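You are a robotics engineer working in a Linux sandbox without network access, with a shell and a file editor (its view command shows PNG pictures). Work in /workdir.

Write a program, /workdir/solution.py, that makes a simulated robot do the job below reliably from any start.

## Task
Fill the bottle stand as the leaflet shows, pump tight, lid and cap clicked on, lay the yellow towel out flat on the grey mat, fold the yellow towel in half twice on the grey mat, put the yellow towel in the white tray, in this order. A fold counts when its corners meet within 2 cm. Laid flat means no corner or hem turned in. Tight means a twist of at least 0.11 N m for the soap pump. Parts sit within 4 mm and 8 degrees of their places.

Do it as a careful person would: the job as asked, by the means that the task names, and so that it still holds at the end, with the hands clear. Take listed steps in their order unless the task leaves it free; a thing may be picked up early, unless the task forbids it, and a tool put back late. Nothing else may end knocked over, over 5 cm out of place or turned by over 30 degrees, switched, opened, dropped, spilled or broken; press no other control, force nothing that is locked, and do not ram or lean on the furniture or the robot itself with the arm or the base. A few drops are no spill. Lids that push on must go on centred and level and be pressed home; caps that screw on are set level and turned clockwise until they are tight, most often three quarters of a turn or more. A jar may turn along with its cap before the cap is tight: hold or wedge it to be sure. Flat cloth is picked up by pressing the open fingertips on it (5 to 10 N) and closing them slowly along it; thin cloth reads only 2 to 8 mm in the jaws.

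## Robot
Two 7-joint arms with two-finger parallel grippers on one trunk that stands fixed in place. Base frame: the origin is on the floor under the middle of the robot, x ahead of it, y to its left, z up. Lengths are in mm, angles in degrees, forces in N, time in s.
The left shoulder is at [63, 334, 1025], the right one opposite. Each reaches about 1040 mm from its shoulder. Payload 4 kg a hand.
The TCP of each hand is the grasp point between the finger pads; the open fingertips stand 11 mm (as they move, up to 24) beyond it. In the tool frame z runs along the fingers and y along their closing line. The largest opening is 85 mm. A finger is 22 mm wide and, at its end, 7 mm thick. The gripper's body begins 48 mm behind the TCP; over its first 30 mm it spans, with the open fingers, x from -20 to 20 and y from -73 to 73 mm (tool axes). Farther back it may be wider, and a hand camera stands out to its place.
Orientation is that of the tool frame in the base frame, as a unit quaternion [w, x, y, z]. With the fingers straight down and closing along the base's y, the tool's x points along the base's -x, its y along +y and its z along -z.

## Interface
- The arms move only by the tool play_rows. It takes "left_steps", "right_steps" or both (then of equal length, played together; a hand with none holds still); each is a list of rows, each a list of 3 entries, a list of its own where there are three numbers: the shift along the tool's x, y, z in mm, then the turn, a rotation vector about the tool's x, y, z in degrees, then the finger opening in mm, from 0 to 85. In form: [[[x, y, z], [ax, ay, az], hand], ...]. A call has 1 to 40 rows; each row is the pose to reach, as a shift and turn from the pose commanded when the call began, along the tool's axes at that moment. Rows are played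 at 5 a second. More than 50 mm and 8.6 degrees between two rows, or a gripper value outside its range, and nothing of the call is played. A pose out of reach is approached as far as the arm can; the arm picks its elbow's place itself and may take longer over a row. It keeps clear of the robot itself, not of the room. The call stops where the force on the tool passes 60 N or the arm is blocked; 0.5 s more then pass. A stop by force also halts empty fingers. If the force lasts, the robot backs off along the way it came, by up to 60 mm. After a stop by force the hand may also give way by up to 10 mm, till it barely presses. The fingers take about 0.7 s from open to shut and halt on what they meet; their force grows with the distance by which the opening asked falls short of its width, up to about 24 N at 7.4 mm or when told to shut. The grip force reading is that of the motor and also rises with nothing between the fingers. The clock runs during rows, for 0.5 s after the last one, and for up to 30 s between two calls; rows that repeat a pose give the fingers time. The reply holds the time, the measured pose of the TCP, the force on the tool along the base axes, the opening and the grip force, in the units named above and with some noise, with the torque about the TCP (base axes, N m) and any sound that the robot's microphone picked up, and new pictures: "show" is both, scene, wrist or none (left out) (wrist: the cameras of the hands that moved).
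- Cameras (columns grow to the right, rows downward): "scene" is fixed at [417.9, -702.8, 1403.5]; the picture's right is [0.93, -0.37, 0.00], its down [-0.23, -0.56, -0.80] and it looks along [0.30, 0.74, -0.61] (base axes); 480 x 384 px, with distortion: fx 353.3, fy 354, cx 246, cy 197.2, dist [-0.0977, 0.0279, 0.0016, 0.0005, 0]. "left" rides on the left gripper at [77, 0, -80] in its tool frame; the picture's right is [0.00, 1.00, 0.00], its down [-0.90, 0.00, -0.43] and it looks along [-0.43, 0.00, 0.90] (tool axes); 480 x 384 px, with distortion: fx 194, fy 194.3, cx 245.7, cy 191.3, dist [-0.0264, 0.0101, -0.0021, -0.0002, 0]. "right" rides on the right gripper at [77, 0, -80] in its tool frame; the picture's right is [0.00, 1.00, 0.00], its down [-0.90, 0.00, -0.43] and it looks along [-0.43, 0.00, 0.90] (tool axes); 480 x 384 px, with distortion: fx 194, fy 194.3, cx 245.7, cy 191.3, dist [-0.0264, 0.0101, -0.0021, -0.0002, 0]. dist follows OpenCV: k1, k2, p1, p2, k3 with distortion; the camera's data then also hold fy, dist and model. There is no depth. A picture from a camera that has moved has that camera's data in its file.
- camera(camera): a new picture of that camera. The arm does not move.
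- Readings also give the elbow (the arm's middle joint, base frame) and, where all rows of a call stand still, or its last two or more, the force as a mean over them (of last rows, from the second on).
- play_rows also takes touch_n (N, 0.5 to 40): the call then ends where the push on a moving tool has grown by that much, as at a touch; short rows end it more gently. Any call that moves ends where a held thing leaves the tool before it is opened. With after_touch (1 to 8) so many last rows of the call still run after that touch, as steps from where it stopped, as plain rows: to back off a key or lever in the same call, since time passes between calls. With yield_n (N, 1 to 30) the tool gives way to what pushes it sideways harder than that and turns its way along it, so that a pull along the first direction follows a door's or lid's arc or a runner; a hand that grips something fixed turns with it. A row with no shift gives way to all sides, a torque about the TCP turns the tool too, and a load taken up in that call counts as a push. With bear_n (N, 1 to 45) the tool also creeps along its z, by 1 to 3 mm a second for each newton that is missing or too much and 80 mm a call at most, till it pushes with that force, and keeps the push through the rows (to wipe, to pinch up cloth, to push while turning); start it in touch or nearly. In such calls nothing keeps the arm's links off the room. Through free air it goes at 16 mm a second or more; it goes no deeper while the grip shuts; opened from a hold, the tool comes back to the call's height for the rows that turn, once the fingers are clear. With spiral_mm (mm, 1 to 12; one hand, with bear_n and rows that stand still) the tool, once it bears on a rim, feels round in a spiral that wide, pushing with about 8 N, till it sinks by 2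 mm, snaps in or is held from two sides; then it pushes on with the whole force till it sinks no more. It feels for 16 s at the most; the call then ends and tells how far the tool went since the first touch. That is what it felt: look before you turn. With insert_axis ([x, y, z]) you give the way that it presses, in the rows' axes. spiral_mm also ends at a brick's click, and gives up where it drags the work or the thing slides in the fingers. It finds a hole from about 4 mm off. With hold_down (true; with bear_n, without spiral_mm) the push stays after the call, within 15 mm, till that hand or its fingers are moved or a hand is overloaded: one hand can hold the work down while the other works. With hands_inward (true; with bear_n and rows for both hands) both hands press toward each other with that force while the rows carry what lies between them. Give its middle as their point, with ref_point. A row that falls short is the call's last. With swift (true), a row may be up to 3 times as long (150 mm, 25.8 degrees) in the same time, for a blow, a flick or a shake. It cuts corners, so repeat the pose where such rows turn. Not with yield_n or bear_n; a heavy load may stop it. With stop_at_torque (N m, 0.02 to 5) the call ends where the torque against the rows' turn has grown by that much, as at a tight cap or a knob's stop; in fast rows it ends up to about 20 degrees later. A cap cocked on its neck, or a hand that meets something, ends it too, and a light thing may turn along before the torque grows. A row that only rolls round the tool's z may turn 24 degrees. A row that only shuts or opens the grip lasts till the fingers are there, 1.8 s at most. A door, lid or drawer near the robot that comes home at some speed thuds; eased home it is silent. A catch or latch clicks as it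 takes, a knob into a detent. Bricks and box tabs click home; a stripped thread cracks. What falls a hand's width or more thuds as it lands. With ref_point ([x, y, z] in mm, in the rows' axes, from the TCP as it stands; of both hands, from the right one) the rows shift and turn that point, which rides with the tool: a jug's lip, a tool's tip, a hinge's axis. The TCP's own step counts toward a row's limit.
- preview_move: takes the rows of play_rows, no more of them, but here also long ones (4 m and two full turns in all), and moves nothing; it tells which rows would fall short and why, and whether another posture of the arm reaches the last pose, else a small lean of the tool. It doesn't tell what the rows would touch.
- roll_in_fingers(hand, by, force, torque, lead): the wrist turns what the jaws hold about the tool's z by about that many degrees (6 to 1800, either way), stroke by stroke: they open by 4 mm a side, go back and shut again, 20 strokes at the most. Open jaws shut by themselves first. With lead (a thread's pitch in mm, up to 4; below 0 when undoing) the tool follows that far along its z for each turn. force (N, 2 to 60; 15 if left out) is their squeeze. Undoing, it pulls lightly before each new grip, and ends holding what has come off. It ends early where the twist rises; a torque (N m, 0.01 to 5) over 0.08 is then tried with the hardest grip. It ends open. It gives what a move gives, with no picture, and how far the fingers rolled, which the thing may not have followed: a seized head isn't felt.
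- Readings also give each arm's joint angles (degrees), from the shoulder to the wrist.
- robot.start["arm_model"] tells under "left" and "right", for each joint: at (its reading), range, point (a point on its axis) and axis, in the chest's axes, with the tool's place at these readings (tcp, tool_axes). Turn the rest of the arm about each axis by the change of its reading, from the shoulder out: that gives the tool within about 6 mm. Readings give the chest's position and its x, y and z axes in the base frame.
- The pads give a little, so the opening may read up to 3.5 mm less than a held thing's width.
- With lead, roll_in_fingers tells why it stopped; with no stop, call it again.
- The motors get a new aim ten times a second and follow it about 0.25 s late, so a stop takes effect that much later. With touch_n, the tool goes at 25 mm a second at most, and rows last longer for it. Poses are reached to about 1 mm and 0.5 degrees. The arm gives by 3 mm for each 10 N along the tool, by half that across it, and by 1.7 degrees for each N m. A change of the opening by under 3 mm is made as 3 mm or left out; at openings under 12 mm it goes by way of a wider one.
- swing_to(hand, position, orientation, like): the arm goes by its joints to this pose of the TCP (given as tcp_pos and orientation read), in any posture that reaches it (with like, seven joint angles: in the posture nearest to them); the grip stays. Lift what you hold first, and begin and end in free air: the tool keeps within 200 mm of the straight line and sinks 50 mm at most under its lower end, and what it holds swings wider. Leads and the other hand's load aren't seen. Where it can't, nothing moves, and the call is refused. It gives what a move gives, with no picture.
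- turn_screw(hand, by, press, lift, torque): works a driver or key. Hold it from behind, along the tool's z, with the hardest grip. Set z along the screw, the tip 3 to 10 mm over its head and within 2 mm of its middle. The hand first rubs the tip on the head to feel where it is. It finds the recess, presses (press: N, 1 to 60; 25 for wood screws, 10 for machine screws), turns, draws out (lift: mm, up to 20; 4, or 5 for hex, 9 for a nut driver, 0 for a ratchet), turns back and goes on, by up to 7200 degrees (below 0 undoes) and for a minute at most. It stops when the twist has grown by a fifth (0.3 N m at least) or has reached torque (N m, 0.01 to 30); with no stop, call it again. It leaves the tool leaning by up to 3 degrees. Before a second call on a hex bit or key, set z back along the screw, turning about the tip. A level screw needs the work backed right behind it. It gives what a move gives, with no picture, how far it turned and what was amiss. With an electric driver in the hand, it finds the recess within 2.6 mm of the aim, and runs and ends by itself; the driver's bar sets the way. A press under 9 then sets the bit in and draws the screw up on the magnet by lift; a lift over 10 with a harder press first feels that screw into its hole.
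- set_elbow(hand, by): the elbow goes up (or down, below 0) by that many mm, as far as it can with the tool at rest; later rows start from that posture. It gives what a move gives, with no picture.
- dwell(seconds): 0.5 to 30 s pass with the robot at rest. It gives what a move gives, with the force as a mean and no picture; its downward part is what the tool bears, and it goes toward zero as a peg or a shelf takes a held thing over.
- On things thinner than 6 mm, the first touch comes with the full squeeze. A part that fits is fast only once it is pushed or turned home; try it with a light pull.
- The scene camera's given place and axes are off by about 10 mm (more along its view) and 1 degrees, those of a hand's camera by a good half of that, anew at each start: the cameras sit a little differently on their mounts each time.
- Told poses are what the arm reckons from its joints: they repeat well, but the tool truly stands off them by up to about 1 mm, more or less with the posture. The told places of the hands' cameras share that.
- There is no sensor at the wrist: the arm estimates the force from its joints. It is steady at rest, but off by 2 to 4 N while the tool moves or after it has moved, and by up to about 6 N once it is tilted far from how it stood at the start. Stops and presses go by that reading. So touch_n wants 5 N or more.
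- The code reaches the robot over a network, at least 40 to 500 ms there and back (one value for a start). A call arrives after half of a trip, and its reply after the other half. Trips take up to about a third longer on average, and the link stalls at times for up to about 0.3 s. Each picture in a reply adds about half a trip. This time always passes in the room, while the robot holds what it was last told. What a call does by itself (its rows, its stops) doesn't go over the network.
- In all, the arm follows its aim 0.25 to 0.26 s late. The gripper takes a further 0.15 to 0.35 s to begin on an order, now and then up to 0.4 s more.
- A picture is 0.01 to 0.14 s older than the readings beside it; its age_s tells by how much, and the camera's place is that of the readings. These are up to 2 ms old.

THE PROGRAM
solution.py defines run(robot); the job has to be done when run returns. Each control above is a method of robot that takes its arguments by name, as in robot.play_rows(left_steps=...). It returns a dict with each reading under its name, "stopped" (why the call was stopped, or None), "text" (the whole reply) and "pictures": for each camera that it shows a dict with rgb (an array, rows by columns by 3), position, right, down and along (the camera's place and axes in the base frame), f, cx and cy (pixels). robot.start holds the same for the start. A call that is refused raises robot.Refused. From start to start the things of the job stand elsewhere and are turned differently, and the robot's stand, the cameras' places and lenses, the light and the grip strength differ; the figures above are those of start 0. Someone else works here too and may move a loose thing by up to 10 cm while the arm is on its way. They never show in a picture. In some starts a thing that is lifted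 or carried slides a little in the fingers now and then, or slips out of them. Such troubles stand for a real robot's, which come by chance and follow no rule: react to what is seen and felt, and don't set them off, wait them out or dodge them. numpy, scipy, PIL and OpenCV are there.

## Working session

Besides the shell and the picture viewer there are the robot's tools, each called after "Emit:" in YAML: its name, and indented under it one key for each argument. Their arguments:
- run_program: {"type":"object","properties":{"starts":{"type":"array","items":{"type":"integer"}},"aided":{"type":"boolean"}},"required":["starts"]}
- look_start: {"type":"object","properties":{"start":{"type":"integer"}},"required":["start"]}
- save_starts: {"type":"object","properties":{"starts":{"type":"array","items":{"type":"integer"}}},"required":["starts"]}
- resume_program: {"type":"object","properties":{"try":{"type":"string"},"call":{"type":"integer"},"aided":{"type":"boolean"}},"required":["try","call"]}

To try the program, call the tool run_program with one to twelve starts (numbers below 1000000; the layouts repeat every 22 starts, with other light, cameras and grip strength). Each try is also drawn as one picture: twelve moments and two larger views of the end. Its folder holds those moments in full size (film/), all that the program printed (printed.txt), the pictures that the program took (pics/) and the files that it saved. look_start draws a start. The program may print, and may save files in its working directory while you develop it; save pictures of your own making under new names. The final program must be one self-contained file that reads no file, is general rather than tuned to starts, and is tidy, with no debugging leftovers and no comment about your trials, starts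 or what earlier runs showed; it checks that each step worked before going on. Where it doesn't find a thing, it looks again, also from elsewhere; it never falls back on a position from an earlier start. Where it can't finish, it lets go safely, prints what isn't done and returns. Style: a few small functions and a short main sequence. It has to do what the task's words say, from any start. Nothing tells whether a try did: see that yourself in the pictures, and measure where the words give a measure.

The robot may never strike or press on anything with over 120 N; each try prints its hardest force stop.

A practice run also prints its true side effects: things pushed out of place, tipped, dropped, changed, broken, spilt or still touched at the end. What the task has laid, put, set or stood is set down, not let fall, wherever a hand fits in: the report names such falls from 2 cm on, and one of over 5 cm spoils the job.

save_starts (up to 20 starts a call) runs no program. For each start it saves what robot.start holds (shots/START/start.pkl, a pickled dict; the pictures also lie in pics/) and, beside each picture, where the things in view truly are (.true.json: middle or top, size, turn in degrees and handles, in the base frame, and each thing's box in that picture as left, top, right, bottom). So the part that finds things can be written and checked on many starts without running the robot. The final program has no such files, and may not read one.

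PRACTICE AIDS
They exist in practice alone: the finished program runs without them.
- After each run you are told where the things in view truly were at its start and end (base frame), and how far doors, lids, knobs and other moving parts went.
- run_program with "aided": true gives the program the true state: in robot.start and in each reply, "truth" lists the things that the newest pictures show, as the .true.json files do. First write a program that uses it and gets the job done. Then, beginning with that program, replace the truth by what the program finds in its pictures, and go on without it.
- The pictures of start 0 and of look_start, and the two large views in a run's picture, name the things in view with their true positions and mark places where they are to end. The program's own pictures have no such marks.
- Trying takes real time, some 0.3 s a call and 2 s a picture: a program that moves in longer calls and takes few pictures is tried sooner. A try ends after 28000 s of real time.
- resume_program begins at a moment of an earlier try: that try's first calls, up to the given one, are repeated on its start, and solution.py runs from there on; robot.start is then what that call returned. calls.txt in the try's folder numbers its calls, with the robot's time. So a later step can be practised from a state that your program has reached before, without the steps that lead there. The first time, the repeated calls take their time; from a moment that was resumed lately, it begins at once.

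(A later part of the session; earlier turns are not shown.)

```bash
cd /workdir; cat dev/m_motion.py
```

```text
# ---------------------------------------------------------------- arms

UPPER_ARM, FOREARM, WRIST = 420.8, 314.4, 309.5


def tip_length(opening):
    """How far the fingertips stand beyond the TCP."""
    return np.sqrt(57.15 ** 2 - (opening / 2 - 5.5) ** 2) - 32.6


@lru_cache(None)
def finger_shape(opening):
    """Points on the outside of one finger and of its knuckle, in tool axes."""
    y, tip, shut = opening / 2, tip_length(opening), 1 - opening / 85
    finger = chain([(11, y, tip - 40), (11, y, tip), (11, y + 7, tip), (11, y + 13, tip - 40)], 5)
    knuckle = chain([(19, 0, -48), (19, 12, -48), (19, y + 2, tip - 44), (11, y + 13, tip - 37), (14, y + 33, tip - 48),
                     (14, 73 - 8 * shut, 24 * shut - 87), (20, 38, -95)], 4)
    return [np.concatenate([part * (x, 1, 1) for x in (-1, 0, 1)]) for part in (finger, knuckle)]


@lru_cache(None)
def hand_shape(opening):
    """Points on the outside of the gripper and its camera, in tool axes."""
    parts = [part * (1, side, 1) for part in finger_shape(opening) for side in (-1, 1)]
    for spans in (((-55, -30), (-18, 18), (-115, -78)), ((60, 97), (-20, 20), (-115, -80)), ((35, 80), (-45, 45), (-160, -130))):
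        parts.append(block(*(np.linspace(*span, 4) for span in spans)))
    return np.concatenate([*parts, drum((38, -78), (42, -120), (46, -170), (46, -220), step=30)])


@lru_cache(None)
def finger_solids(opening):
    return [Solid(part * (1, side, 1)) for part in finger_shape(opening) for side in (-1, 1)]


def hand_points(p, R, opening):
    return p + hand_shape(round(opening)) @ R.T


def insist(stop):
    """Makes trouble of a move that stopped."""
    if stop:
        raise (OutOfReach if stop == "out of reach" else Trouble)(f"a move stopped: {stop}")


class Hand:
    """One arm: where its tool is, what it reads and what it can reach."""

    def __init__(self, rig, name):
        self.rig, self.name = rig, name
        start = rig.reply
        model = start["arm_model"][name]
        self.shoulder = start["chest position"] + np.array(model["point"][1]) @ start["chest axes"]
        self.base_sign = np.sign(model["axis"][0][2])
        self.roll_sign = np.sign(np.dot(model["axis"][6], model["tool_axes"][2]))
        self.opening = min(85.0, self.read("width"))
        self.p, self.R = self.pose()
        picture = start["pictures"][name]
        self.camera = (picture["position"] - self.p) @ self.R
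        self.camera_axes = self.R.T @ np.array([picture[axis] for axis in ("right", "down", "along")]).T
        self.mount, self.gain = np.zeros(6), np.ones(3)
        outward = 15 * np.sign(self.shoulder[1])
        self.rest = self.shoulder + 400 * toward(outward) + 10 * UP, aim(outward, 10)

    def read(self, what):
        return np.array(self.rig.reply[f"{self.name}_{what}"], float)[()]

    def pose(self):
        return self.read("tcp_pos"), Rotation.from_quat(np.roll(self.read("orientation"), -1)).as_matrix()

    def bearing(self, point):
        return heading(point - self.shoulder)

    def posture(self, p, R):
        """Stretch, wrist bend, roll of the last joint, roll of forearm plus tool, and the elbow at its highest."""
        wrist = p - WRIST * R[:, 2]
        stretch = norm(wrist - self.shoulder)
        line = (wrist - self.shoulder) / stretch
        along = min(UPPER_ARM, (stretch ** 2 + UPPER_ARM ** 2 - FOREARM ** 2) / (2 * stretch))
        side = unit([-line[1], line[0], 0])
        elbow = self.shoulder + along * line + np.sqrt(UPPER_ARM ** 2 - along ** 2) * unit(UP - line[2] * line)
        fore = unit(wrist - elbow)
        hinge = cross(fore, R[:, 2])
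        hinge = hinge * np.sign(hinge @ side) + 0.15 * side
        carried = swing_between(fore, R[:, 2]) @ side
        last, whole = (np.degrees(np.arctan2(-v @ R[:, 0], -v @ R[:, 1])) for v in (hinge, carried))
        return stretch, angle_between(fore, R[:, 2]), last, whole, elbow

    def ease(self, p, R, least_bend=0.0):
        """Room to the nearest limit of the arm: 1 is comfortable, under 0 out of reach."""
        stretch, bend, last, whole, _ = self.posture(p, R)
        return min((731 - stretch) / 40, (stretch - 300) / 40, (114 - bend) / 15, 1 + (bend - least_bend) / 20,
                   (170 - max(abs(last), abs(whole))) / 30, 1.0)

    def twisted(self):
        joints = self.read("joint angles")
        return joints[5] < 5 or abs(joints[4]) > 110

    def within_reach(self, p, R):
        """The axes, leant away from the shoulder as far as a stretched arm needs."""
        for tilt in range(0, 60, 2):
            leant = lean(self.bearing(p), tilt) @ R
            if norm(p - WRIST * leant[:, 2] - self.shoulder) < 724:
                break
        return leant

    def spine(self, p, R):
        """Points along the middle of the arm."""
        return chain([self.shoulder, self.posture(p, R)[4], p - WRIST * R[:, 2], p - 150 * R[:, 2]], 8)

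    def line(self, start, end):
        """The straight way between two poses, rolling the way round that the last joint allows, and its turn."""
        (p0, R0), (p1, R1) = start[:2], end[:2]
        tip = turn_of(swing_between(R0[:, 2], R1[:, 2]))
        roll = turn_of((turn(tip) @ R0).T @ R1)[2]

        def at(share):
            return p0 + (p1 - p0) * share, turn(tip * share) @ R0 @ turn(roll * share * UP)

        if abs(roll) + norm(tip) > 20:
            rolls = [self.posture(*at(share))[3] for share in np.linspace(0, 1, 9)]
            roll -= 360 * np.round(np.unwrap(rolls, period=360)[-1] / 360)
        return at, np.hypot(roll, norm(tip))


class Rig:
    """The robot, with its newest readings and moves in the base frame."""

    def __init__(self, robot):
        self.robot, self.reply, self.snaps = robot, robot.start, 0
        self.hands = self.left, self.right = Hand(self, "left"), Hand(self, "right")

    def other(self, hand):
        return self.right if hand is self.left else self.left

    def nearest(self, point):
        return min(self.hands, key=lambda hand: norm(hand.shoulder - point))

    def play(self, tracks, **options):
        """Plays {hand: [(place, axes, opening), ...]}; tells why it stopped, or None."""
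        for first in range(0, max(1, len(next(iter(tracks.values()))) - 1), 39):
            rows = {h.name + "_steps": [[((p - h.p) @ h.R).tolist(), turn_of(h.R.T @ R).tolist(), float(g)]
                                        for p, R, g in track[first:first + 40]] for h, track in tracks.items()}
            try:
                self.reply = self.robot.play_rows(**rows, **options)
            except self.robot.Refused as refusal:
                raise Trouble(f"a move was refused: {refusal}") from refusal
            self.snaps += "snap" in self.reply["text"]
            stop = self.reply["stopped"] or ("out of reach" if "short by" in self.reply["text"] else None)
            for hand, track in tracks.items():
                hand.p, hand.R, hand.opening = *hand.pose(), track[first:first + 40][-1][2]
            if stop:
                return stop
        return None

    def tracks(self, ways, step, swing):
        """Rows through {hand: [(place, axes, opening), ...]}; None keeps a value."""
        tracks = {hand: [(hand.p, hand.R, hand.opening)] for hand in ways}
        for goals in zip(*ways.values()):
            legs, count = {}, 1
            for hand, goal in zip(ways, goals):
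                last = tracks[hand][-1]
                goal = [old if new is None else new for new, old in zip(goal, last)]
                at, turned = hand.line(last, goal)
                legs[hand] = at, goal[2]
                count = max(count, int(np.ceil(max(norm(goal[0] - last[0]) / step, turned / swing))))
            for hand, (at, opening) in legs.items():
                tracks[hand] += [(*at(k / count), opening) for k in range(1, count + 1)]
        return {hand: track[1:] for hand, track in tracks.items()}

    def follow(self, ways, step=40.0, swing=7.0, **options):
        """Moves through way points; any stop is trouble."""
        insist(self.play(self.tracks(ways, step, swing), **options))

    def go(self, hand, p=None, R=None, opening=None, **options):
        self.follow({hand: [(p, R, opening)]}, **options)

    def travel(self, goals, height):
        """Takes {hand: (place, axes, opening)} there through free air at a safe height, and lets the arms settle."""
        ways = {}
        for hand, (p, R, opening) in goals.items():
            rise, over = at_height(hand.p, max(hand.p[2], height)), at_height(p, max(p[2], height))
            ways[hand] = [(rise, hand.R, None), (over, R, opening), (p, R, None), (p, R, None)]
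        tracks = {hand: [(p, hand.within_reach(p, R), g) for p, R, g in track[:-2]] + track[-2:]
                  for hand, track in self.tracks(ways, 75.0, 15.0).items()}
        insist(self.play(tracks, swift=True))

    def fly(self, hand, p, R, opening, height):
        """Takes an empty hand to a pose through free air; by its joints where the straight way would twist the arm."""
        at = hand.line((at_height(hand.p, max(hand.p[2], height)), hand.R), (at_height(p, max(p[2], height)), R))[0]
        if not hand.twisted() and all(hand.ease(q, hand.within_reach(q, axes), 30) > 0 for q, axes in map(at, np.linspace(0.1, 0.9, 9))):
            with suppress(OutOfReach):
                return self.travel({hand: (p, R, opening)}, height)
        rise, over = (at_height(q, max(q[2], height + 60)) for q in (hand.p, p))
        with suppress(OutOfReach):
            self.go(hand, rise, hand.within_reach(rise, hand.R), opening)
        self.swing(hand, over, hand.within_reach(over, R))
        self.travel({hand: (p, R, opening)}, p[2])

    def feel(self, hand, p, force=6.0):
        """Goes toward a place till the tool touches something; tells how far short it stopped."""
        stop = self.play(self.tracks({hand: [(p, None, None)]}, 5.0, 7.0), touch_n=force)
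        if stop and "as much as was asked" not in stop:
            insist(stop)
        return norm(hand.p - p)

    def press(self, hand, force, rows=4):
        """Bears straight down."""
        self.play({hand: [(hand.p, hand.R, hand.opening)] * rows}, bear_n=force, insert_axis=(-UP @ hand.R).tolist())

    def swing(self, hand, p, R):
        """Goes to a pose by the joints, ending with the elbow up; by way of its rest where there is no other."""
        _, bend, last, _, elbow = hand.posture(p, R)
        upper, wrist = elbow - hand.shoulder, p - WRIST * R[:, 2]
        like = [hand.base_sign * heading(upper), angle_between(upper, UP), 0, angle_between(upper, wrist - elbow),
                0, bend, hand.roll_sign * last]
        goal = dict(position=np.asarray(p, float).tolist(), orientation=np.roll(Rotation.from_matrix(R).as_quat(), 1).tolist())
        for attempt in range(4):
            with suppress(self.robot.Refused):
                self.reply = self.robot.swing_to(hand=hand.name, **goal, **({"like": np.array(like).tolist()} if attempt < 3 else {}))
                hand.p, hand.R = hand.pose()
                return
            with suppress(OutOfReach):
                self.go(hand, hand.rest[0] + 50 * attempt * UP, hand.rest[1])
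        raise OutOfReach("the arm finds no way")
```

```bash
cd /workdir; head -c 28000 dev/m_towel.py
```

```text
# ---------------------------------------------------------------- the towel

HEM_EDGE, PLAIN_EDGE, SIDE = 292.0, 312.0, 302.0
PIXEL, MAP_REACH = 2.0, 640
YELLOW = colour((255, 300), (0.7, 9), (30, 999))
Corner = namedtuple("Corner", "p inward hem score")
Edge = namedtuple("Edge", "ends inward score")
Pinch = namedtuple("Pinch", "point axes opening sweep thick most")
K = dict(drag_inset=36, stretch=1, d1=34, k1=1, skew1=3.5, side1=16, apex1=90, end1=16, open1=24, shear=13, contract=4, step=6, most=30,
         least2=6, d2=43, w2=57, thick2=8.5, slant2=15, k2=2, along2=72, apex2=100, end2=22, open2=28,
         diag3=0, pu=75, pv=16, w3=85, force3=10, height3=10, least3=3, rise3=40, end3=7, beyond3=5, press3=6, force4=6, retreat=((15, 2), (35, 7), (45, 35), (45, 70)))


def reddish(rgb):
    return rgb[..., 0] > 135


def crossing(p, way, other, other_way):
    """Where two lines meet."""
    return p + way * np.linalg.lstsq(np.c_[way, -other_way], other - p, rcond=None)[0][0]


class Cloth:
    """The towel's outline as the views show it on a map, and the corners and edges on it."""

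    def __init__(self, views, plane, tray):
        self.plane, grid = plane, plane.grid(MAP_REACH, PIXEL)
        yellow, bright = (np.fmin.reduce([view.votes(grid, test) for view in views]) for test in (YELLOW, reddish))
        self.yellow, unseen = ndimage.binary_opening(yellow > 0), np.isnan(yellow)
        hems = (bright > 0) & (ndimage.distance_transform_edt(~self.yellow) < 8.5) & (abs(tray.local(grid)[..., :2]).max(-1) > 128)
        cloth = cv2.morphologyEx((self.yellow | hems).astype(np.uint8), cv2.MORPH_CLOSE, cv2.getStructuringElement(cv2.MORPH_ELLIPSE, (11, 11)))
        ring = max(cv2.findContours(cloth, cv2.RETR_EXTERNAL, cv2.CHAIN_APPROX_NONE)[0], key=cv2.contourArea, default=None)
        self.area = 0.0 if ring is None else cv2.contourArea(ring) * PIXEL ** 2
        self.whole, self.corners = False, []
        if self.area > 3000:
            columns, rows = ring[:, 0].T
            self.whole = ndimage.binary_dilation(unseen, iterations=2)[rows, columns].mean() < 0.02
            points = grid[np.r_[rows, rows[0]], np.r_[columns, columns[0]]]
            run = np.r_[0, np.cumsum(norm(np.diff(points, axis=0)))]
            self.ring = np.stack([np.interp(np.arange(0, run[-1], PIXEL), run, c) for c in points.T], -1)
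            self.middle = grid[cv2.drawContours(np.zeros_like(cloth), [ring], 0, 1, -1) > 0].mean(0)
            self.corners = sorted(self.find_corners(), key=lambda corner: -corner.score)

    def cells(self, points):
        return tuple(np.clip((self.plane.local(points)[..., :2] + MAP_REACH) / PIXEL, 0, len(self.yellow) - 1).round().astype(int).T)

    def find_corners(self):
        """Bends of the outline; the towel's own corners are square and sharp, with the white hem along one arm."""
        ring = self.ring
        back, ahead = (unit(np.roll(ring, shift, 0) - ring) for shift in (15, -15))
        bend = np.where(np.cross(ahead, back)[:, 2] > 0, (back * ahead).sum(1), -1)
        for k in np.nonzero((bend > -0.7) & (bend == ndimage.maximum_filter1d(bend, 25, mode="wrap")))[0]:
            arms = [ring[(k + side * np.arange(4, 26)) % len(ring)] for side in (1, -1)]
            ways = [unit(arm[11:].mean(0) - arm[:11].mean(0)) for arm in arms]
            p = crossing(arms[0].mean(0), ways[0], arms[1].mean(0), ways[1])
            white = [1 - min(self.yellow[self.cells(arm[6:] + depth * side * cross(UP, way))].mean() for depth in (5, 9, 12))
                     for arm, way, side in zip(arms, ways, (1, -1))]
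            score = 1 - abs(angle_between(*ways) - 90) / 45 - norm(p - ring[k]) / 30 - 0.5 * (1 - abs(white[0] - white[1]))
            yield Corner(p if norm(p - ring[k]) < 12 else ring[k], unit(back[k] + ahead[k]), ways[np.argmax(white)], score)

    def edges(self):
        """Straight stretches of the outline; the towel's own edges run along its stripes or square to them."""
        ring, smooth = self.ring, ndimage.gaussian_filter(self.yellow.astype(np.float32), 1.5)
        slope = (ndimage.sobel(smooth, 0) + 1j * ndimage.sobel(smooth, 1)) * np.exp(1j * np.radians(heading(self.plane.R[:, 0])))
        bends = [norm(ring[:, :2] - p).argmin() for p in cv2.approxPolyDP(ring[:, None, :2].astype(np.float32), 5, True)[:, 0]]
        edges = []
        for first, last in product(bends, repeat=2):
            piece = np.roll(ring, -first, 0)[:(last - first) % len(ring) + 1]
            inward = cross(UP, level(piece[-1] - piece[0]))
            if 175 < norm(piece[-1] - piece[0]) < 340 and abs((piece - piece[0]) @ inward).max() < 17:
                stripes = slope[self.cells(piece[8:-8] + np.arange(9, 26, 2)[:, None, None] * inward)] * np.exp(-1j * np.radians(heading(inward)))
                square = (abs(stripes) ** 2 * np.cos(4 * np.angle(stripes))).sum() / ((abs(stripes) ** 2).sum() + 10)
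                corners = [next((corner for corner in self.corners if norm(corner.p - p) < 18), Corner(p, 0, 0, 0)) for p in piece[[0, -1]]]
                ends = np.array([corner.p for corner in corners])
                edges.append(Edge(ends, inward, min(1, norm(ends[1] - ends[0]) / SIDE) + 0.6 * (square - 1) + 0.3 * sum(max(0, c.score) for c in corners)))
        return [edge for edge in edges if edge.score > 0.35 and not any(other.score > edge.score and other.inward @ edge.inward > 0.9 for other in edges)]

    def length(self, first, second):
        """The length that the towel's edge has between two of its corners."""
        way = unit(second.p - first.p)
        return HEM_EDGE if abs(first.hem @ way) + abs(second.hem @ way) > 1 else PLAIN_EDGE

    def bounds(self, quad):
        """The four corners of the outline, whose sides should run about as those of the given ones do."""
        quad, lines = quad + self.middle - quad.mean(0), []
        for k in range(4):
            side = frame((quad[k - 1] + quad[k]) / 2, heading(quad[k] - quad[k - 1]))
            along, across, _ = side.local(self.ring).T
            near = (abs(along) < 0.4 * norm(quad[k] - quad[k - 1])) & (abs(across) < 50)
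            slope, offset = np.polyfit(along[near], across[near], 1) if near.sum() > 10 else (0, 0)
            lines.append((side.at(0, offset), side.R @ (1, slope, 0)))
        return np.array([crossing(*lines[k], *lines[(k + 1) % 4]) for k in range(4)])

    def sides(self):
        """The four corners in turn and what each side lacks of its length, if the towel shows four and nearly all its area."""
        corners = sorted(self.corners[:4], key=lambda corner: heading(corner.p - self.middle))
        if len(corners) < 4 or min(corner.score for corner in corners) < 0.2 or self.area < 0.95 * HEM_EDGE * PLAIN_EDGE:
            return None, None
        short = [self.length(corners[k - 1], corners[k]) - norm(corners[k].p - corners[k - 1].p) for k in range(4)]
        log('FLAT', np.array(short), norm(corners[0].p - corners[2].p) - norm(corners[1].p - corners[3].p), self.area / HEM_EDGE / PLAIN_EDGE)
        return np.array([corner.p for corner in corners]), np.array(short)


def tips_at(point, R, opening=0):
    """The place of the TCP that has the fingertips astride a point, their lowest edge at its height."""
    return point - tip_length(opening) * R[:, 2] + (9 * abs(R[2, 0]) + abs(R[2, 1]) * opening / 2) * UP


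def slant_for(opening, thick, most):
    """The slant that has the outer finger on the mat while the inner one is on cloth so thick."""
    return min(most, np.degrees(np.arcsin(thick / (opening + 7))))


def pinch_at(hand, point, azimuth, opening=44, sweep=0 * UP, thick=0, most=0):
    """A pinch with the camera toward the azimuth that leans that way as little as the arm's reach allows."""
    for tilt in sorted(range(-40, 57, 4), key=abs):
        R = lean(heading(sweep), slant_for(opening, thick, most)) @ aim(azimuth, tilt)
        if min(hand.ease(tips_at(point + rise * UP, R), R, 38) for rise in (0, 30)) > 0.2:
            break
    return Pinch(point + 9 * np.clip(8 * R[2, 0], -1, 1) * at_height(R[:, 0], 0), R, opening, sweep, thick, most)


def pinch_across(hand, point, inward, side, opening=44, thick=0, most=0):
    """A pinch in which the inner finger pins the cloth at the point while the outer one sweeps its edge up against it."""
    return pinch_at(hand, point - opening / 2 * inward, heading(inward) + side, opening, opening / 2 * inward, thick, most)


def held_way(hand, steps):
    """Poses of the tool that take pinched cloth through points, each with about the given axes."""
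    return [(tips_at(point, R), R) for point, R in ((point, hand.within_reach(point + 30 * UP, axes)) for point, axes in steps)]


def arc(start, end, apex):
    """Points on the way of an edge that is folded over."""
    return [start + (end - start) * share + rise * apex * UP
            for share, rise in ((0.1, 0.5), (0.35, 1), (0.6, 1), (0.88, 0.5), (1, 0))]


def halved(quad):
    """The corners that bound a cloth once its first two are laid on the other two; those come first."""
    a, b, c, d = quad
    return np.array([d, c, (b + c) / 2, (a + d) / 2])


def descent(end, way, length, drag):
    """Points on the way of hanging cloth that is laid down backward and drawn taut."""
    return [end + (length * ahead + drag * rest) * way + (length * rise + 7) * UP for ahead, rest, rise in (
        (1, 1, 1.07), (0.7, 0.8, 0.87), (0.4, 0.55, 0.66), (0.16, 0.35, 0.38), (0.03, 0.25, 0.14), (0, 0, 0.03), (0, 0, 0))]


def hung_way(hand, pinch, down, twist):
    """Poses of the tool that lift pinched cloth clear, turn it and lay it down along a descent."""
    start, azimuth = pinch.point + pinch.sweep, heading(pinch.axes[:, 0])
    steps = [(start + (down[0] - start) * (share, share, share ** 0.6), share) for share in (0.15, 0.4, 0.7, 1)] + [(p, 1) for p in down]
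    return held_way(hand, [(p, aim(azimuth + share * twist)) for p, share in steps])


def trailed(start, way, end, last_way):
    """Points on a curve that sets out one way and arrives another, each with the turn of a cloth that trails behind."""
    span, tail, course = norm(end - start), start - 60 * way, []
    for share in np.linspace(0, 1, 15)[1:]:
        p = sum(weight * share ** k * (1 - share) ** (3 - k) * q for k, (weight, q) in enumerate(
            zip((1, 3, 3, 1), (start, start + 0.25 * span * way, end - 0.55 * span * last_way, end))))
        tail = p - 60 * level(p - tail)
        course.append((p, wrap(heading(p - tail) - heading(way))))
    return course


class Laundry:
    """The towel and its tray. A plan is {hand: (pinch, way)}."""

    def __init__(self, rig, mat, things):
        self.rig, self.mat, self.top = rig, mat, mat.p[2]
        self.side = np.sign(mat.local(things[0].p)[1])
        self.spot = frame(mat.p + 18 * level(rig.other(rig.nearest(mat.p)).shoulder - mat.p), heading(mat.R[:, 0]))
        self.where = mat.at(150, -260 * self.side)
        self.tray = Thing("white tray", [(block((-115, 115), (-115, 115), (21, 25)), WHITE)], sides=4)
        self.walls = Body([Solid(block((111, 115), (-115, 115), (0, 25)) @ turn(a * UP)) for a in range(0, 360, 90)])
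        self.obstacles = [*things, self.walls, leaflet(mat.at(200, 205 * self.side), mat.R)]
        for hand in rig.hands:
            outward = np.sign(hand.shoulder[1]) * max(35, np.sign(hand.shoulder[1]) * hand.bearing(mat.p) + 25)
            hand.rest = hand.shoulder + 400 * toward(outward) + 10 * UP, aim(outward, 10)
        self.find_tray()

    def stow(self, *hands):
        for hand in hands:
            if norm(hand.p - hand.rest[0]) > 20:
                self.rig.fly(hand, *hand.rest, 85, self.top + 190)

    def views(self, target, above=330):
        hand = self.rig.nearest(target)
        self.stow(self.rig.other(hand))
        return [look(hand, target, hand.bearing(target) + side, 70, above, self.top + HEADROOM) for side in (-30, 30)]

    def see(self, height=3, above=330):
        """The towel, from where it was last, else from other places."""
        places = [self.mat.at(0, 0), self.mat.at(100, -330 * self.side), self.mat.at(-100, -350 * self.side), self.mat.at(200, 0)]
        for place in places + places:
            self.cloth = Cloth(self.views(self.where, above), frame(self.mat.p + height * UP, heading(self.mat.R[:, 0])), self.tray)
            self.where, above = at_height(self.cloth.middle, self.top) if self.cloth.area > 3000 else place, 360
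            if self.cloth.whole:
                self.note(self.cloth)
                return self.cloth
        raise Trouble("the towel is not to be seen")

    def close_corner(self, hand, corner, height=3):
        """A corner of the outline as a close view shows it."""
        view = look(hand, corner, hand.bearing(corner), 15, 210, self.top + 105)
        cloth = Cloth([view], frame(self.mat.p + height * UP, heading(self.mat.R[:, 0])), self.tray)
        if cloth.area < 3000 or norm(cloth.ring - corner).min() > 30:
            raise Trouble("the towel has moved")
        nearest = min((found.p for found in cloth.corners if norm(found.p - corner) < 20), key=lambda p: norm(p - corner), default=corner)
        self.mark(corner, nearest)
        return nearest

    # Handling

    def rate(self, plan, apart=True):
        """How well the arms can follow a plan: 1 is with ease, under 0 not at all."""
        poses = {hand: [(tips_at(at_height(pinch.point, self.top + 3), pinch.axes, pinch.opening), pinch.axes), *way] for hand, (pinch, way) in plan.items()}
        scores = [4 * hand.ease(p, R, 25) for hand in plan for p, R in poses[hand]]
        if min(scores) > 0:
            for hand, (pinch, _) in plan.items():
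                points = np.concatenate([hand_points(p, R, 10 if k else pinch.opening) for k, (p, R) in enumerate(poses[hand])])
                scores += [(body.gap(points) - 4) / 20 for body in self.obstacles]
            for pair in zip(*(poses.get(hand, repeat(hand.rest)) for hand in self.rig.hands)) if apart else []:
                scores.append((cdist(*(hand.spine(*pose) for hand, pose in zip(self.rig.hands, pair))).min() - 120) / 60)
                scores += [(cdist(*(hand_points(*pose, 44) for pose in pair)).min() - 30) / 60] if norm(pair[0][0] - pair[1][0]) < 400 else []
        tilt = max(angle_between(R[:, 2], -UP) for hand in plan for _, R in (poses[hand][0], poses[hand][-1]))
        return min(scores) if min(scores) <= 0 else min(0.4, *scores) * (1 - tilt / 100)

    def slide_fingers(self, hand, pinch, start, end):
        """Rows that shut or open the fingers from one width to another about the inner one, the outer one keeping down on the mat."""
        inner = np.sign(pinch.sweep @ pinch.axes[:, 1])

        def tip(R, width):
            return inner * width / 2 * R[:, 1] + bool(pinch.thick) * tip_length(width) * R[:, 2]

        steps = int(abs(end - start) / K['step'] + 1) if pinch.thick else 4 if inner else 1
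        widths = np.linspace(start, end, steps + 1)[1:] if pinch.thick or not inner else start * np.array([0.78, 0.56, 0.34, 0])
        slants = [slant_for(width, pinch.thick, pinch.most) - np.degrees(np.arcsin(inner * hand.R[2, 1])) for width in widths]
        axes = [lean(heading(inner * hand.R[:, 1]), np.clip(slant, -8 * k, 8 * k)) @ hand.R for k, slant in enumerate(slants, 1)]
        rows = [(hand.p + tip(hand.R, start) - tip(R, width), R, width * (width > max(12, pinch.thick))) for R, width in zip(axes, widths)]
        return rows + rows[-1:] * (3 if inner else 1)

    def pinch(self, plan, force=8, height=3):
        """Presses the open fingers on the cloth, shuts them and lifts a little; tells what each hand holds."""
        rig = self.rig
        self.stow(*(hand for hand in rig.hands if hand not in plan or len(plan) > 1 and norm(hand.p - plan[rig.other(hand)][0].point) < 350))
        for hand, ((point, R, opening, *_), _) in plan.items():
            rig.fly(hand, tips_at(point + 45 * UP, R, opening), R, opening, self.top + 170)
        rig.follow({hand: [(tips_at(point + height * UP, R, opening), R, None)] for hand, ((point, R, opening, *_), _) in plan.items()}, step=15)
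        for hand, (pinch, _) in plan.items():
            rows = [(hand.p, hand.R, pinch.opening)] * int(3 + height / 5) + self.slide_fingers(hand, pinch, pinch.opening, pinch.thick)
            rig.play({hand: rows}, bear_n=force, insert_axis=(-UP @ hand.R).tolist())
            log('SHUT', (hand.p + tip_length(hand.read("width")) * hand.R[:, 2])[2] - self.top, np.degrees(np.arcsin(hand.R[2, 1])), hand.read("width"))
        rig.play({hand: [(hand.p + lift * UP, hand.R, 0) for lift in (8, 16, 16)] for hand in plan})
        log('PINCH', {hand.name: float(hand.read("width")) for hand in plan}); self.phase('pinched')
        return np.array([hand.read("width") for hand in plan])

    def carry(self, ways):
        self.rig.follow({hand: [(p, R, 0) for p, R in way] for hand, way in ways.items()}, step=28)
        log('HELD', {hand.name: (float(hand.read("width")), hand.read("ft_force").tolist()) for hand in ways})
        if min(hand.read("width") for hand in ways) < 1.5:
            raise Trouble("the towel has slipped out of the fingers")

    def release(self, plan, opening, away=0 * UP):
        """Opens the fingers, low over the table, and draws them off the cloth; raised hands first go back."""
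        if min(hand.p[2] for hand in plan) > self.top + 70:
            self.rig.play(self.rig.tracks({hand: [(*way[0], None), (at_height(way[0][0], self.top + 60), None, None)] for hand, (_, way) in plan.items()}, 28.0, 7.0))
        self.phase('carried')
        self.rig.play({hand: [(hand.p + abs(hand.R[2, 1]) * opening / 2 * UP, hand.R, opening)] * 5 for hand in plan})
        if K.get('widen') and away.any():
            self.rig.play({hand: [(hand.p + share * K['ahead'] * away, hand.R, opening + share * (K['widen'] - opening)) for share in (0.33, 0.67, 1, 1, 1, 1)] for hand in plan})
        self.phase('opened')
        self.withdraw(plan, away)

    def withdraw(self, hands, away=0 * UP):
        self.rig.play(self.rig.tracks({hand: [(p, hand.within_reach(p, hand.R), None) for p in (hand.p + run * away + rise * UP for run, rise in K['retreat'])]
            for hand in hands}, 40.0, 7.0))

    # Laying out

    def lay_plan(self, edge, way, hands):
        """Lifts the towel by both ends of an edge and lays it down so that it reaches out that way from the hands."""
        start, twist = frame(edge.ends.mean(0), heading(edge.inward)), wrap(heading(way) - heading(edge.inward))
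        down = descent(self.spot.p - SIDE / 2 * way, way, SIDE - 30, 30)
        steps = [(start.p + (down[0] - start.p) * (0.25, 0.25, 0.4), 0.2), (start.p + (down[0] - start.p) * (0.6, 0.6, 0.8), 0.6),
                 *((p, 1) for p in down)]

        @lru_cache(None)
        def part(number, side):
            hand, aside, across = hands[number], start.local(edge.ends[number])[1], abs(side) == 90
            held, azimuth = np.array([K['d1'] if across else 26, aside - np.sign(aside) * (16 if across else 26), 0]), heading(edge.inward) + side
            pinch = pinch_across(hand, start.place(held), edge.inward, side) if across else pinch_at(hand, start.place(held), azimuth)
            plan = {hand: (pinch, held_way(hand, [(p + turn(share * twist * UP) @ start.R @ held, aim(azimuth + share * twist)) for p, share in steps]))}
            return plan if self.rate(plan, False) > 0.03 else None

        for sides in sorted(product((90, -90, 45, -45, 135, -135, 0, 180), repeat=2), key=lambda sides: abs(np.abs(sides) - 90).sum() + 0.1 * (sides[1] - sides[0])):
            if part(0, sides[0]) and part(1, sides[1]) and self.rate({**part(0, sides[0]), **part(1, sides[1])}) > 0.03:
                return {**part(0, sides[0]), **part(1, sides[1])}
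        return None

    def drag_plan(self, corner, hand, aside, deeper, peel):
        """Draws the towel by a corner across the mat, lifting it clear first where it lies in the way."""
        end, way = self.spot.at(-122, 122 * self.side), self.spot.R @ unit([1, -self.side, 0])
        point, twist = corner.p + (K['drag_inset'] + deeper) * corner.inward, wrap(heading(way) - heading(corner.inward))
        pinch = pinch_across(hand, point + 14 * corner.inward, corner.inward, aside, 56) if peel else pinch_at(hand, point, hand.bearing(point) + aside, 48)
        if (point - end) @ way < 250 or abs(twist) > 80:
            return {hand: (pinch, hung_way(hand, pinch, descent(end, way, 390, 0), 0))}
        steps = [(point + 30 * UP, 0), (point + (end - point) * 0.4 + 105 * UP, 7), (end + 8 * way + 45 * UP, 11), (end - 8 * way + 25 * UP, 11), (end + 9 * UP, 11)]
        return {hand: (pinch, held_way(hand, [(p, aim(heading(pinch.axes[:, 0]) + turned)) for p, turned in steps]))}

    def choices(self, cloth, peel):
        """Ways to open the towel out: their worth, the places that they take hold of, and how to plan them."""
        on_mat = abs(self.mat.local(cloth.middle)[:2]).max() < 230
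        for edge, azimuth in product(cloth.edges() if on_mat else [], range(0, 360, 90)):
            way = self.spot.R @ toward(azimuth)
            twist, first = angle_between(way, edge.inward), cross(UP, unit(way + edge.inward))
            hands = sorted(self.rig.hands, key=lambda hand: -hand.shoulder @ first)
            if twist < 105:
                yield 1 + edge.score - twist / 600 + 0.1 * way @ self.spot.R[:, 0], edge.ends, partial(self.lay_plan, edge, way, hands)
        for corner, hand, aside, deeper in product(cloth.corners, self.rig.hands, (0, 45, -45, 90, -90), (0, 12, 24, 36)):
            toward_mat = 0 if on_mat else 0.4 * corner.inward @ self.spot.R @ unit([1, -self.side, 0])
            worth = corner.score + toward_mat - abs(aside) / 600 - deeper / 150 - norm(corner.p - hand.shoulder) / 4000
            yield worth, [corner.p], partial(self.drag_plan, corner, hand, aside, deeper, False)
            if peel and abs(aside) == 90 and not deeper:
                yield worth + 0.4, [corner.p], partial(self.drag_plan, corner, hand, aside, deeper, True)

    def lay(self, plan):
        """Lifts the pinched edge, draws it taut, lets it stop swinging and lays the towel down."""
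        self.carry({hand: way[:3] for hand, (_, way) in plan.items()})
        first, second = plan
        apart, slack = level(first.p - second.p), np.clip(PLAIN_EDGE - 30 - norm(first.p - second.p), 0, 50) * K['stretch']
        stop = self.rig.play(self.rig.tracks({first: [(first.p + slack / 2 * apart, None, 0)] + [(None, None, 0)] * 4,
                                              second: [(second.p - slack / 2 * apart, None, 0)] + [(None, None, 0)] * 4}, 3.0, 7.0), touch_n=5)
        log('STRETCH', slack, bool(stop), [(hand.p - way[2][0]).round().tolist() for hand, (_, way) in plan.items()], [hand.read("ft_force").tolist() for hand in plan])
        self.carry({hand: [(p + ((hand.p - way[2][0]) @ apart) * apart, R) for p, R in way[3:]] for hand, (_, way) in plan.items()})

    def flatten(self, liked=()):
        """Lays the towel out on the mat till all of it is seen to lie flat there; gives its corners."""
        spurned, area, stuck = [], 0, bool(len(liked))
        for attempt in range(24):
            cloth = self.see()
            quad, short = cloth.sides()
            if quad is not None:
                skew = norm(quad[0] - quad[2]) - norm(quad[1] - quad[3])
                if short.max() < 15 + attempt / 2 and abs(skew) < 45 and abs(self.mat.local(quad)[:, :2]).max() < 193 + attempt:
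                    return quad
                liked = quad[[short.argmax() - 1, short.argmax()]] if short.max() > 15 and area > 0.94 * cloth.area else ()
            if area and cloth.area < area + 3000:
                spurned, stuck = spurned[-4:] + ends, stuck or cloth.area < 70000
            elif area:
                spurned = []

            def rank(choice):
                return sum(worth * (norm(p - q) < 45) for p in choice[1] for worth, places in ((0.3, spurned), (-0.5, liked)) for q in places) - choice[0]

            for worth, places, make in sorted(self.choices(cloth, stuck and cloth.area < 70000), key=rank):
                plan = make()
                if plan and self.rate(plan) > 0.03:
                    break
            else:
                raise Trouble("no corner of the towel is within reach")
            log('PLAN', 'lay' if len(plan) > 1 else 'drag', worth, self.rate(plan), [p[:2].round().tolist() for p in places],
                [(h.name, round(heading(pinch.axes[:, 0])), bool(pinch.sweep.any()), way[-1][0].round().tolist()) for h, (pinch, way) in plan.items()])
            area, liked, ends = 0, (), [at_height(way[-1][0], self.top) for _, way in plan.values()]
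            try:
                if self.pinch(plan).min() < 2:
                    raise Trouble("the fingers missed the towel")
                self.where = self.spot.p
                self.lay(plan) if len(plan) > 1 else self.carry({hand: way for hand, (_, way) in plan.items()})
                area = cloth.area
            except Trouble as trouble:
                log('TROUBLE', trouble)
                spurned = spurned[-8:] + [*places, *places]
            self.release(plan, 44)
        raise Trouble("the towel does not lie flat")

    # Folding

    def fold_plans(self, hand, start, end, depth, spring, apex, opening=44, thick=0, first=0, slant=0):
        """Ways for a hand to pinch across the edge at the start and to lay that edge down at the end, the fingers turning with it."""
        way = level(end - start)
        for side in 90, -90:
            pinch = pinch_across(hand, start + depth * way, way, side, opening, thick, first)
            axes = [lean(heading(way), first - share * (first + slant)) @ aim(heading(way) + side, np.degrees(np.arcsin(pinch.axes[2, 0]))) for share in (0, 0.25, 0.6, 0.9, 1)]
            held = pinch.point + pinch.sweep
            yield pinch, held_way(hand, zip(arc(held, held + end - start - (depth + spring) * way, apex), axes))

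    def first_fold(self, quad, shear=0 * UP):
        """The best plan that lays the first two corners on the other two, and its worth."""
        a, b, c, d = quad
        inset, way = K['side1'] * level(b - a), level(c + d - a - b)
        plans = [dict(zip(self.rig.hands, pair)) for pair in product(*(
            list(self.fold_plans(hand, start + side * inset, end + side * inset * (1 + K['contract'] / 2 / K['side1']) + shear + K['end1'] * UP, K['d1'],
                                 K['d1'] - K['k1'] + K['skew1'] * side * np.sign(shear @ inset), K['apex1']))
            for hand, start, end, side in zip(self.rig.hands, (a, b), (d, c), (1, -1))))]
        return max(((self.rate(plan) * (1.2 + 0.2 * way @ self.spot.R[:, 0]), plan) for plan in plans), key=itemgetter(0))

    def second_fold(self, half):
        """The best plan that lays the first corner of the halved towel on the second, and its worth, the way to the tray counted."""
        a, b, c, d = half
        inset = K['along2'] * level(c + d - a - b)
        plans = [(first + slant / 2, {hand: part}) for hand, first, slant in product(self.rig.hands, (30, 21, 13), (K['slant2'], 0)) for part in self.fold_plans(
            hand, a + inset, b + inset + K['end2'] * UP, K['d2'], K['d2'] - K['k2'] - slant / 8, K['apex2'], K['w2'], K['thick2'], first, slant)]
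        return max(((self.rate(plan) * (slant / 38) ** 2 * (1 - abs(pinch.axes[2, 0])) ** 3, plan) for slant, plan in plans for pinch, _ in plan.values()), key=itemgetter(0))

    def fold(self, plan, least, opening, height=3):
        pinch = next(iter(plan.values()))[0]
        log('PLAN fold', self.rate(plan), heading(pinch.sweep), [(h.name, round(heading(p.axes[:, 0])), round(angle_between(p.axes[:, 2], -UP)), p.most, round(angle_between(w[-1][1][:, 2], -UP))) for h, (p, w) in plan.items()])
        if self.rate(plan) < -0.1:
            raise Trouble("the towel does not lie wi
```

```bash
cd /workdir; tail -c +28001 dev/m_towel.py
```

```text
thin reach")
        try:
            if self.pinch(plan, 8, height).min() < least:
                raise Trouble("the fingers missed a layer of the towel")
            self.carry({hand: way for hand, (_, way) in plan.items()})
        finally:
            self.release(plan, opening, level(pinch.sweep) * (norm(next(iter(plan)).p - pinch.point) > 100))

    def fold_once(self, quad):
        """Folds the flat towel with both hands; gives the corners that should now bound it, the next to be moved first."""
        quad = max((np.roll(quad[::step], k, 0) for k, step in product(range(4), (1, -1))), key=lambda turned: self.first_fold(turned)[0])
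        for k in 3, 2, 0, 1:
            quad[k] = self.close_corner(self.rig.hands[k in (1, 2)], quad[k])
        half = max((halved(quad), halved(quad)[[1, 0, 3, 2]]), key=lambda turned: self.second_fold(turned)[0])
        self.fold(self.first_fold(quad, K['shear'] * level(half[1] - half[0]))[1], 2, K['open1'])
        self.where = half.mean(0)
        return half

    def fold_twice(self, half):
        """Folds the halved towel with one hand; gives the corners that should now bound it, the towel's own first."""
        hand, = self.second_fold(half)[1]
        self.stow(self.rig.other(hand))
        half = np.array([self.close_corner(hand, p, 8) for p in half[1::-1]][::-1] + [*half[2:]])
        self.fold(self.second_fold(half)[1], K['least2'], K['open2'], 6)
        quarter = halved(half[[0, 3, 2, 1]])
        self.where = quarter.mean(0)
        return quarter

    def unfold(self, quarter):
        """Takes the upper layers by their free edge and lays the towel out halved; gives where its own corners should be."""
        inward, plans = level(quarter[3] - quarter[0]), []
        for hand, side, azimuth in product(self.rig.hands, (90, -90), range(0, 360, 90)):
            way, pinch = self.spot.R @ toward(azimuth), pinch_across(hand, quarter[:2].mean(0) + 42 * inward, inward, side, 50)
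            twist = wrap(heading(way) - heading(inward))
            plan, own = {hand: (pinch, hung_way(hand, pinch, descent(self.spot.p - 115 * way, way, 265, 20), twist))}, turn(twist * UP) @ level(quarter[0] - quarter[1])
            plans.append((self.rate(plan) - 0.1 * own @ self.spot.R[:, 0] - abs(twist) / 3000, plan, [self.spot.p + 75 * own + end * way for end in (-145, 145)]))
        worth, plan, corners = max(plans, key=itemgetter(0))
        log('PLAN unfold', worth, self.rate(plan), [h.name for h in plan], [c[:2].round().tolist() for c in corners])
        try:
            if self.pinch(plan, 6, 16).min() < 2:
                raise Trouble("the fingers missed the towel")
            self.carry({hand: way for hand, (_, way) in plan.items()})
        finally:
            self.release(plan, 44)
        self.where = self.spot.p
        return corners

    def grip_on(self, quarter):
        """Where the folded towel is taken, and the way in which it is drawn from there."""
        along, inward = level(quarter[3] - quarter[2]), level(quarter[1] - quarter[2])
        pull = -level(inward + K['diag3'] * along)
        return at_height(quarter[2] + K['pu'] * along + K['pv'] * inward, self.top + 7), pull

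    def slide(self, quarter, goal, twist):
        """Presses on the folded towel and slides it to a place, turning it; gives the corners that should now bound it."""
        middle, plans = at_height(quarter.mean(0), self.top + 10), []
        for hand, azimuth in product(self.rig.hands, range(0, 360, 30)):
            pinch = pinch_at(hand, middle, azimuth, 70)
            steps = [(middle + (at_height(goal, middle[2]) - middle) * min(1, 1.4 * share), aim(azimuth + twist * share ** 1.3)) for share in np.linspace(0, 1, 7)[1:]]
            plans.append({hand: (pinch, [(tips_at(p, R, 70), R) for p, R in ((p, hand.within_reach(p + 40 * UP, R)) for p, R in steps)])})
        plan = max(plans, key=lambda plan: self.rate(plan) - max(abs(R[2, 1]) for _, way in plan.values() for _, R in way))
        (hand, (pinch, way)), = plan.items()
        log('PLAN slide', self.rate(plan), hand.name, round(heading(pinch.axes[:, 0])), round(angle_between(pinch.axes[:, 2], -UP)), round(twist), [round(angle_between(R[:, 2], -UP)) for _, R in way])
        self.stow(self.rig.other(hand))
        self.rig.fly(hand, tips_at(pinch.point + 50 * UP, pinch.axes, 70), pinch.axes, 70, self.top + 170)
        self.rig.go(hand, tips_at(pinch.point + 8 * UP, pinch.axes, 70), step=15)
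        self.rig.press(hand, K['force4'])
        sunk = hand.p[2] - tips_at(pinch.point, pinch.axes, 70)[2]
        self.rig.play(self.rig.tracks({hand: [(p + sunk * UP, R, None) for p, R in way + way[-1:]]}, 20.0, 7.0), bear_n=K['force4'], insert_axis=(-UP @ hand.R).tolist())
        self.withdraw(plan)
        self.where = at_height(goal, self.top)
        return self.where + (quarter - quarter.mean(0)) @ turn(twist * UP).T

    def lifts(self, quarter, tray):
        """Plans that take the folded towel where all its layers join and trail it over the rim into the tray, each with its twist."""
        point, pull = self.grip_on(quarter)
        back = max((tray.R @ toward(azimuth + 45 * K['diag3']) for azimuth in range(0, 360, 90)), key=lambda way: way @ (quarter.mean(0) - tray.p + 40 * self.mat.R[:, 0]))
        end = at_height(tray.p - ((point - quarter.mean(0)) @ pull + K['beyond3']) * back, self.top + K['end3'])
        course = trailed(point, pull, end, -back)
        for hand, side in product(self.rig.hands, (0, 180)):
            steps = [(p + min(K['rise3'], 15 + norm(p - point), 0.9 * norm(p - end)) * UP, aim(heading(pull) + side + twist)) for p, twist in course]
            yield course[-1][1], {hand: (pinch_at(hand, point, heading(pull) + side, K['w3']), held_way(hand, steps))}

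    def best_lift(self, quarter, tray):
        return max(((self.rate(plan), plan, twist) for twist, plan in self.lifts(quarter, tray)), key=itemgetter(0))

    def find_tray(self):
        for target in (self.mat.at(-80, -350 * self.side), self.mat.at(80, -420 * self.side), self.mat.at(-80, -520 * self.side)):
            views = self.views(target)
            if find(self.tray, views, frame(target, 0).grid(400, 6.0), [(R, self.top - MAT_THICKNESS) for R, _ in self.tray.rests(0)], [],
                    [10, 10, 0.01, 0.01, 0.01, 5], (10, 4, 2)) > 0.3:
                self.walls.p, self.walls.R = self.tray.p, self.tray.R
                return self.tray
        raise Trouble("the white tray is not to be seen")

    def put_away(self, quarter, tray):
        """Lays the folded towel in the tray; gives the corners that should now bound it."""
        worth, plan, twist = self.best_lift(quarter, tray)
        (hand, (pinch, way)), = plan.items()
        log('PLAN tray', worth, self.rate(plan), hand.name, round(heading(pinch.axes[:, 0])), round(angle_between(pinch.axes[:, 2], -UP)), pinch.most, round(twist), way[-1][0].round().tolist())
        if self.rate(plan) < -0.1:
            raise Trouble("the towel does not lie within reach")
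        try:
            if self.pinch(plan, K['force3'], K['height3']).min() < K['least3']:
                raise Trouble("the fingers missed a layer of the towel")
            self.carry({hand: way})
        except Trouble:
            self.release(plan, pinch.opening)
            raise
        self.phase('carried')
        self.rig.press(hand, K['press3'])
        self.rig.play({hand: [(hand.p, hand.R, pinch.opening)] * 7}, bear_n=K['press3'], insert_axis=(-UP @ hand.R).tolist())
        self.phase('opened')
        self.withdraw(plan)
        self.where = at_height(tray.p, self.top)
        return self.where + (quarter - quarter.mean(0)) @ turn(twist * UP).T

    def note(self, cloth):
        pass

    def phase(self, tag):
        pass

    def mark(self, far, near):
        pass
```

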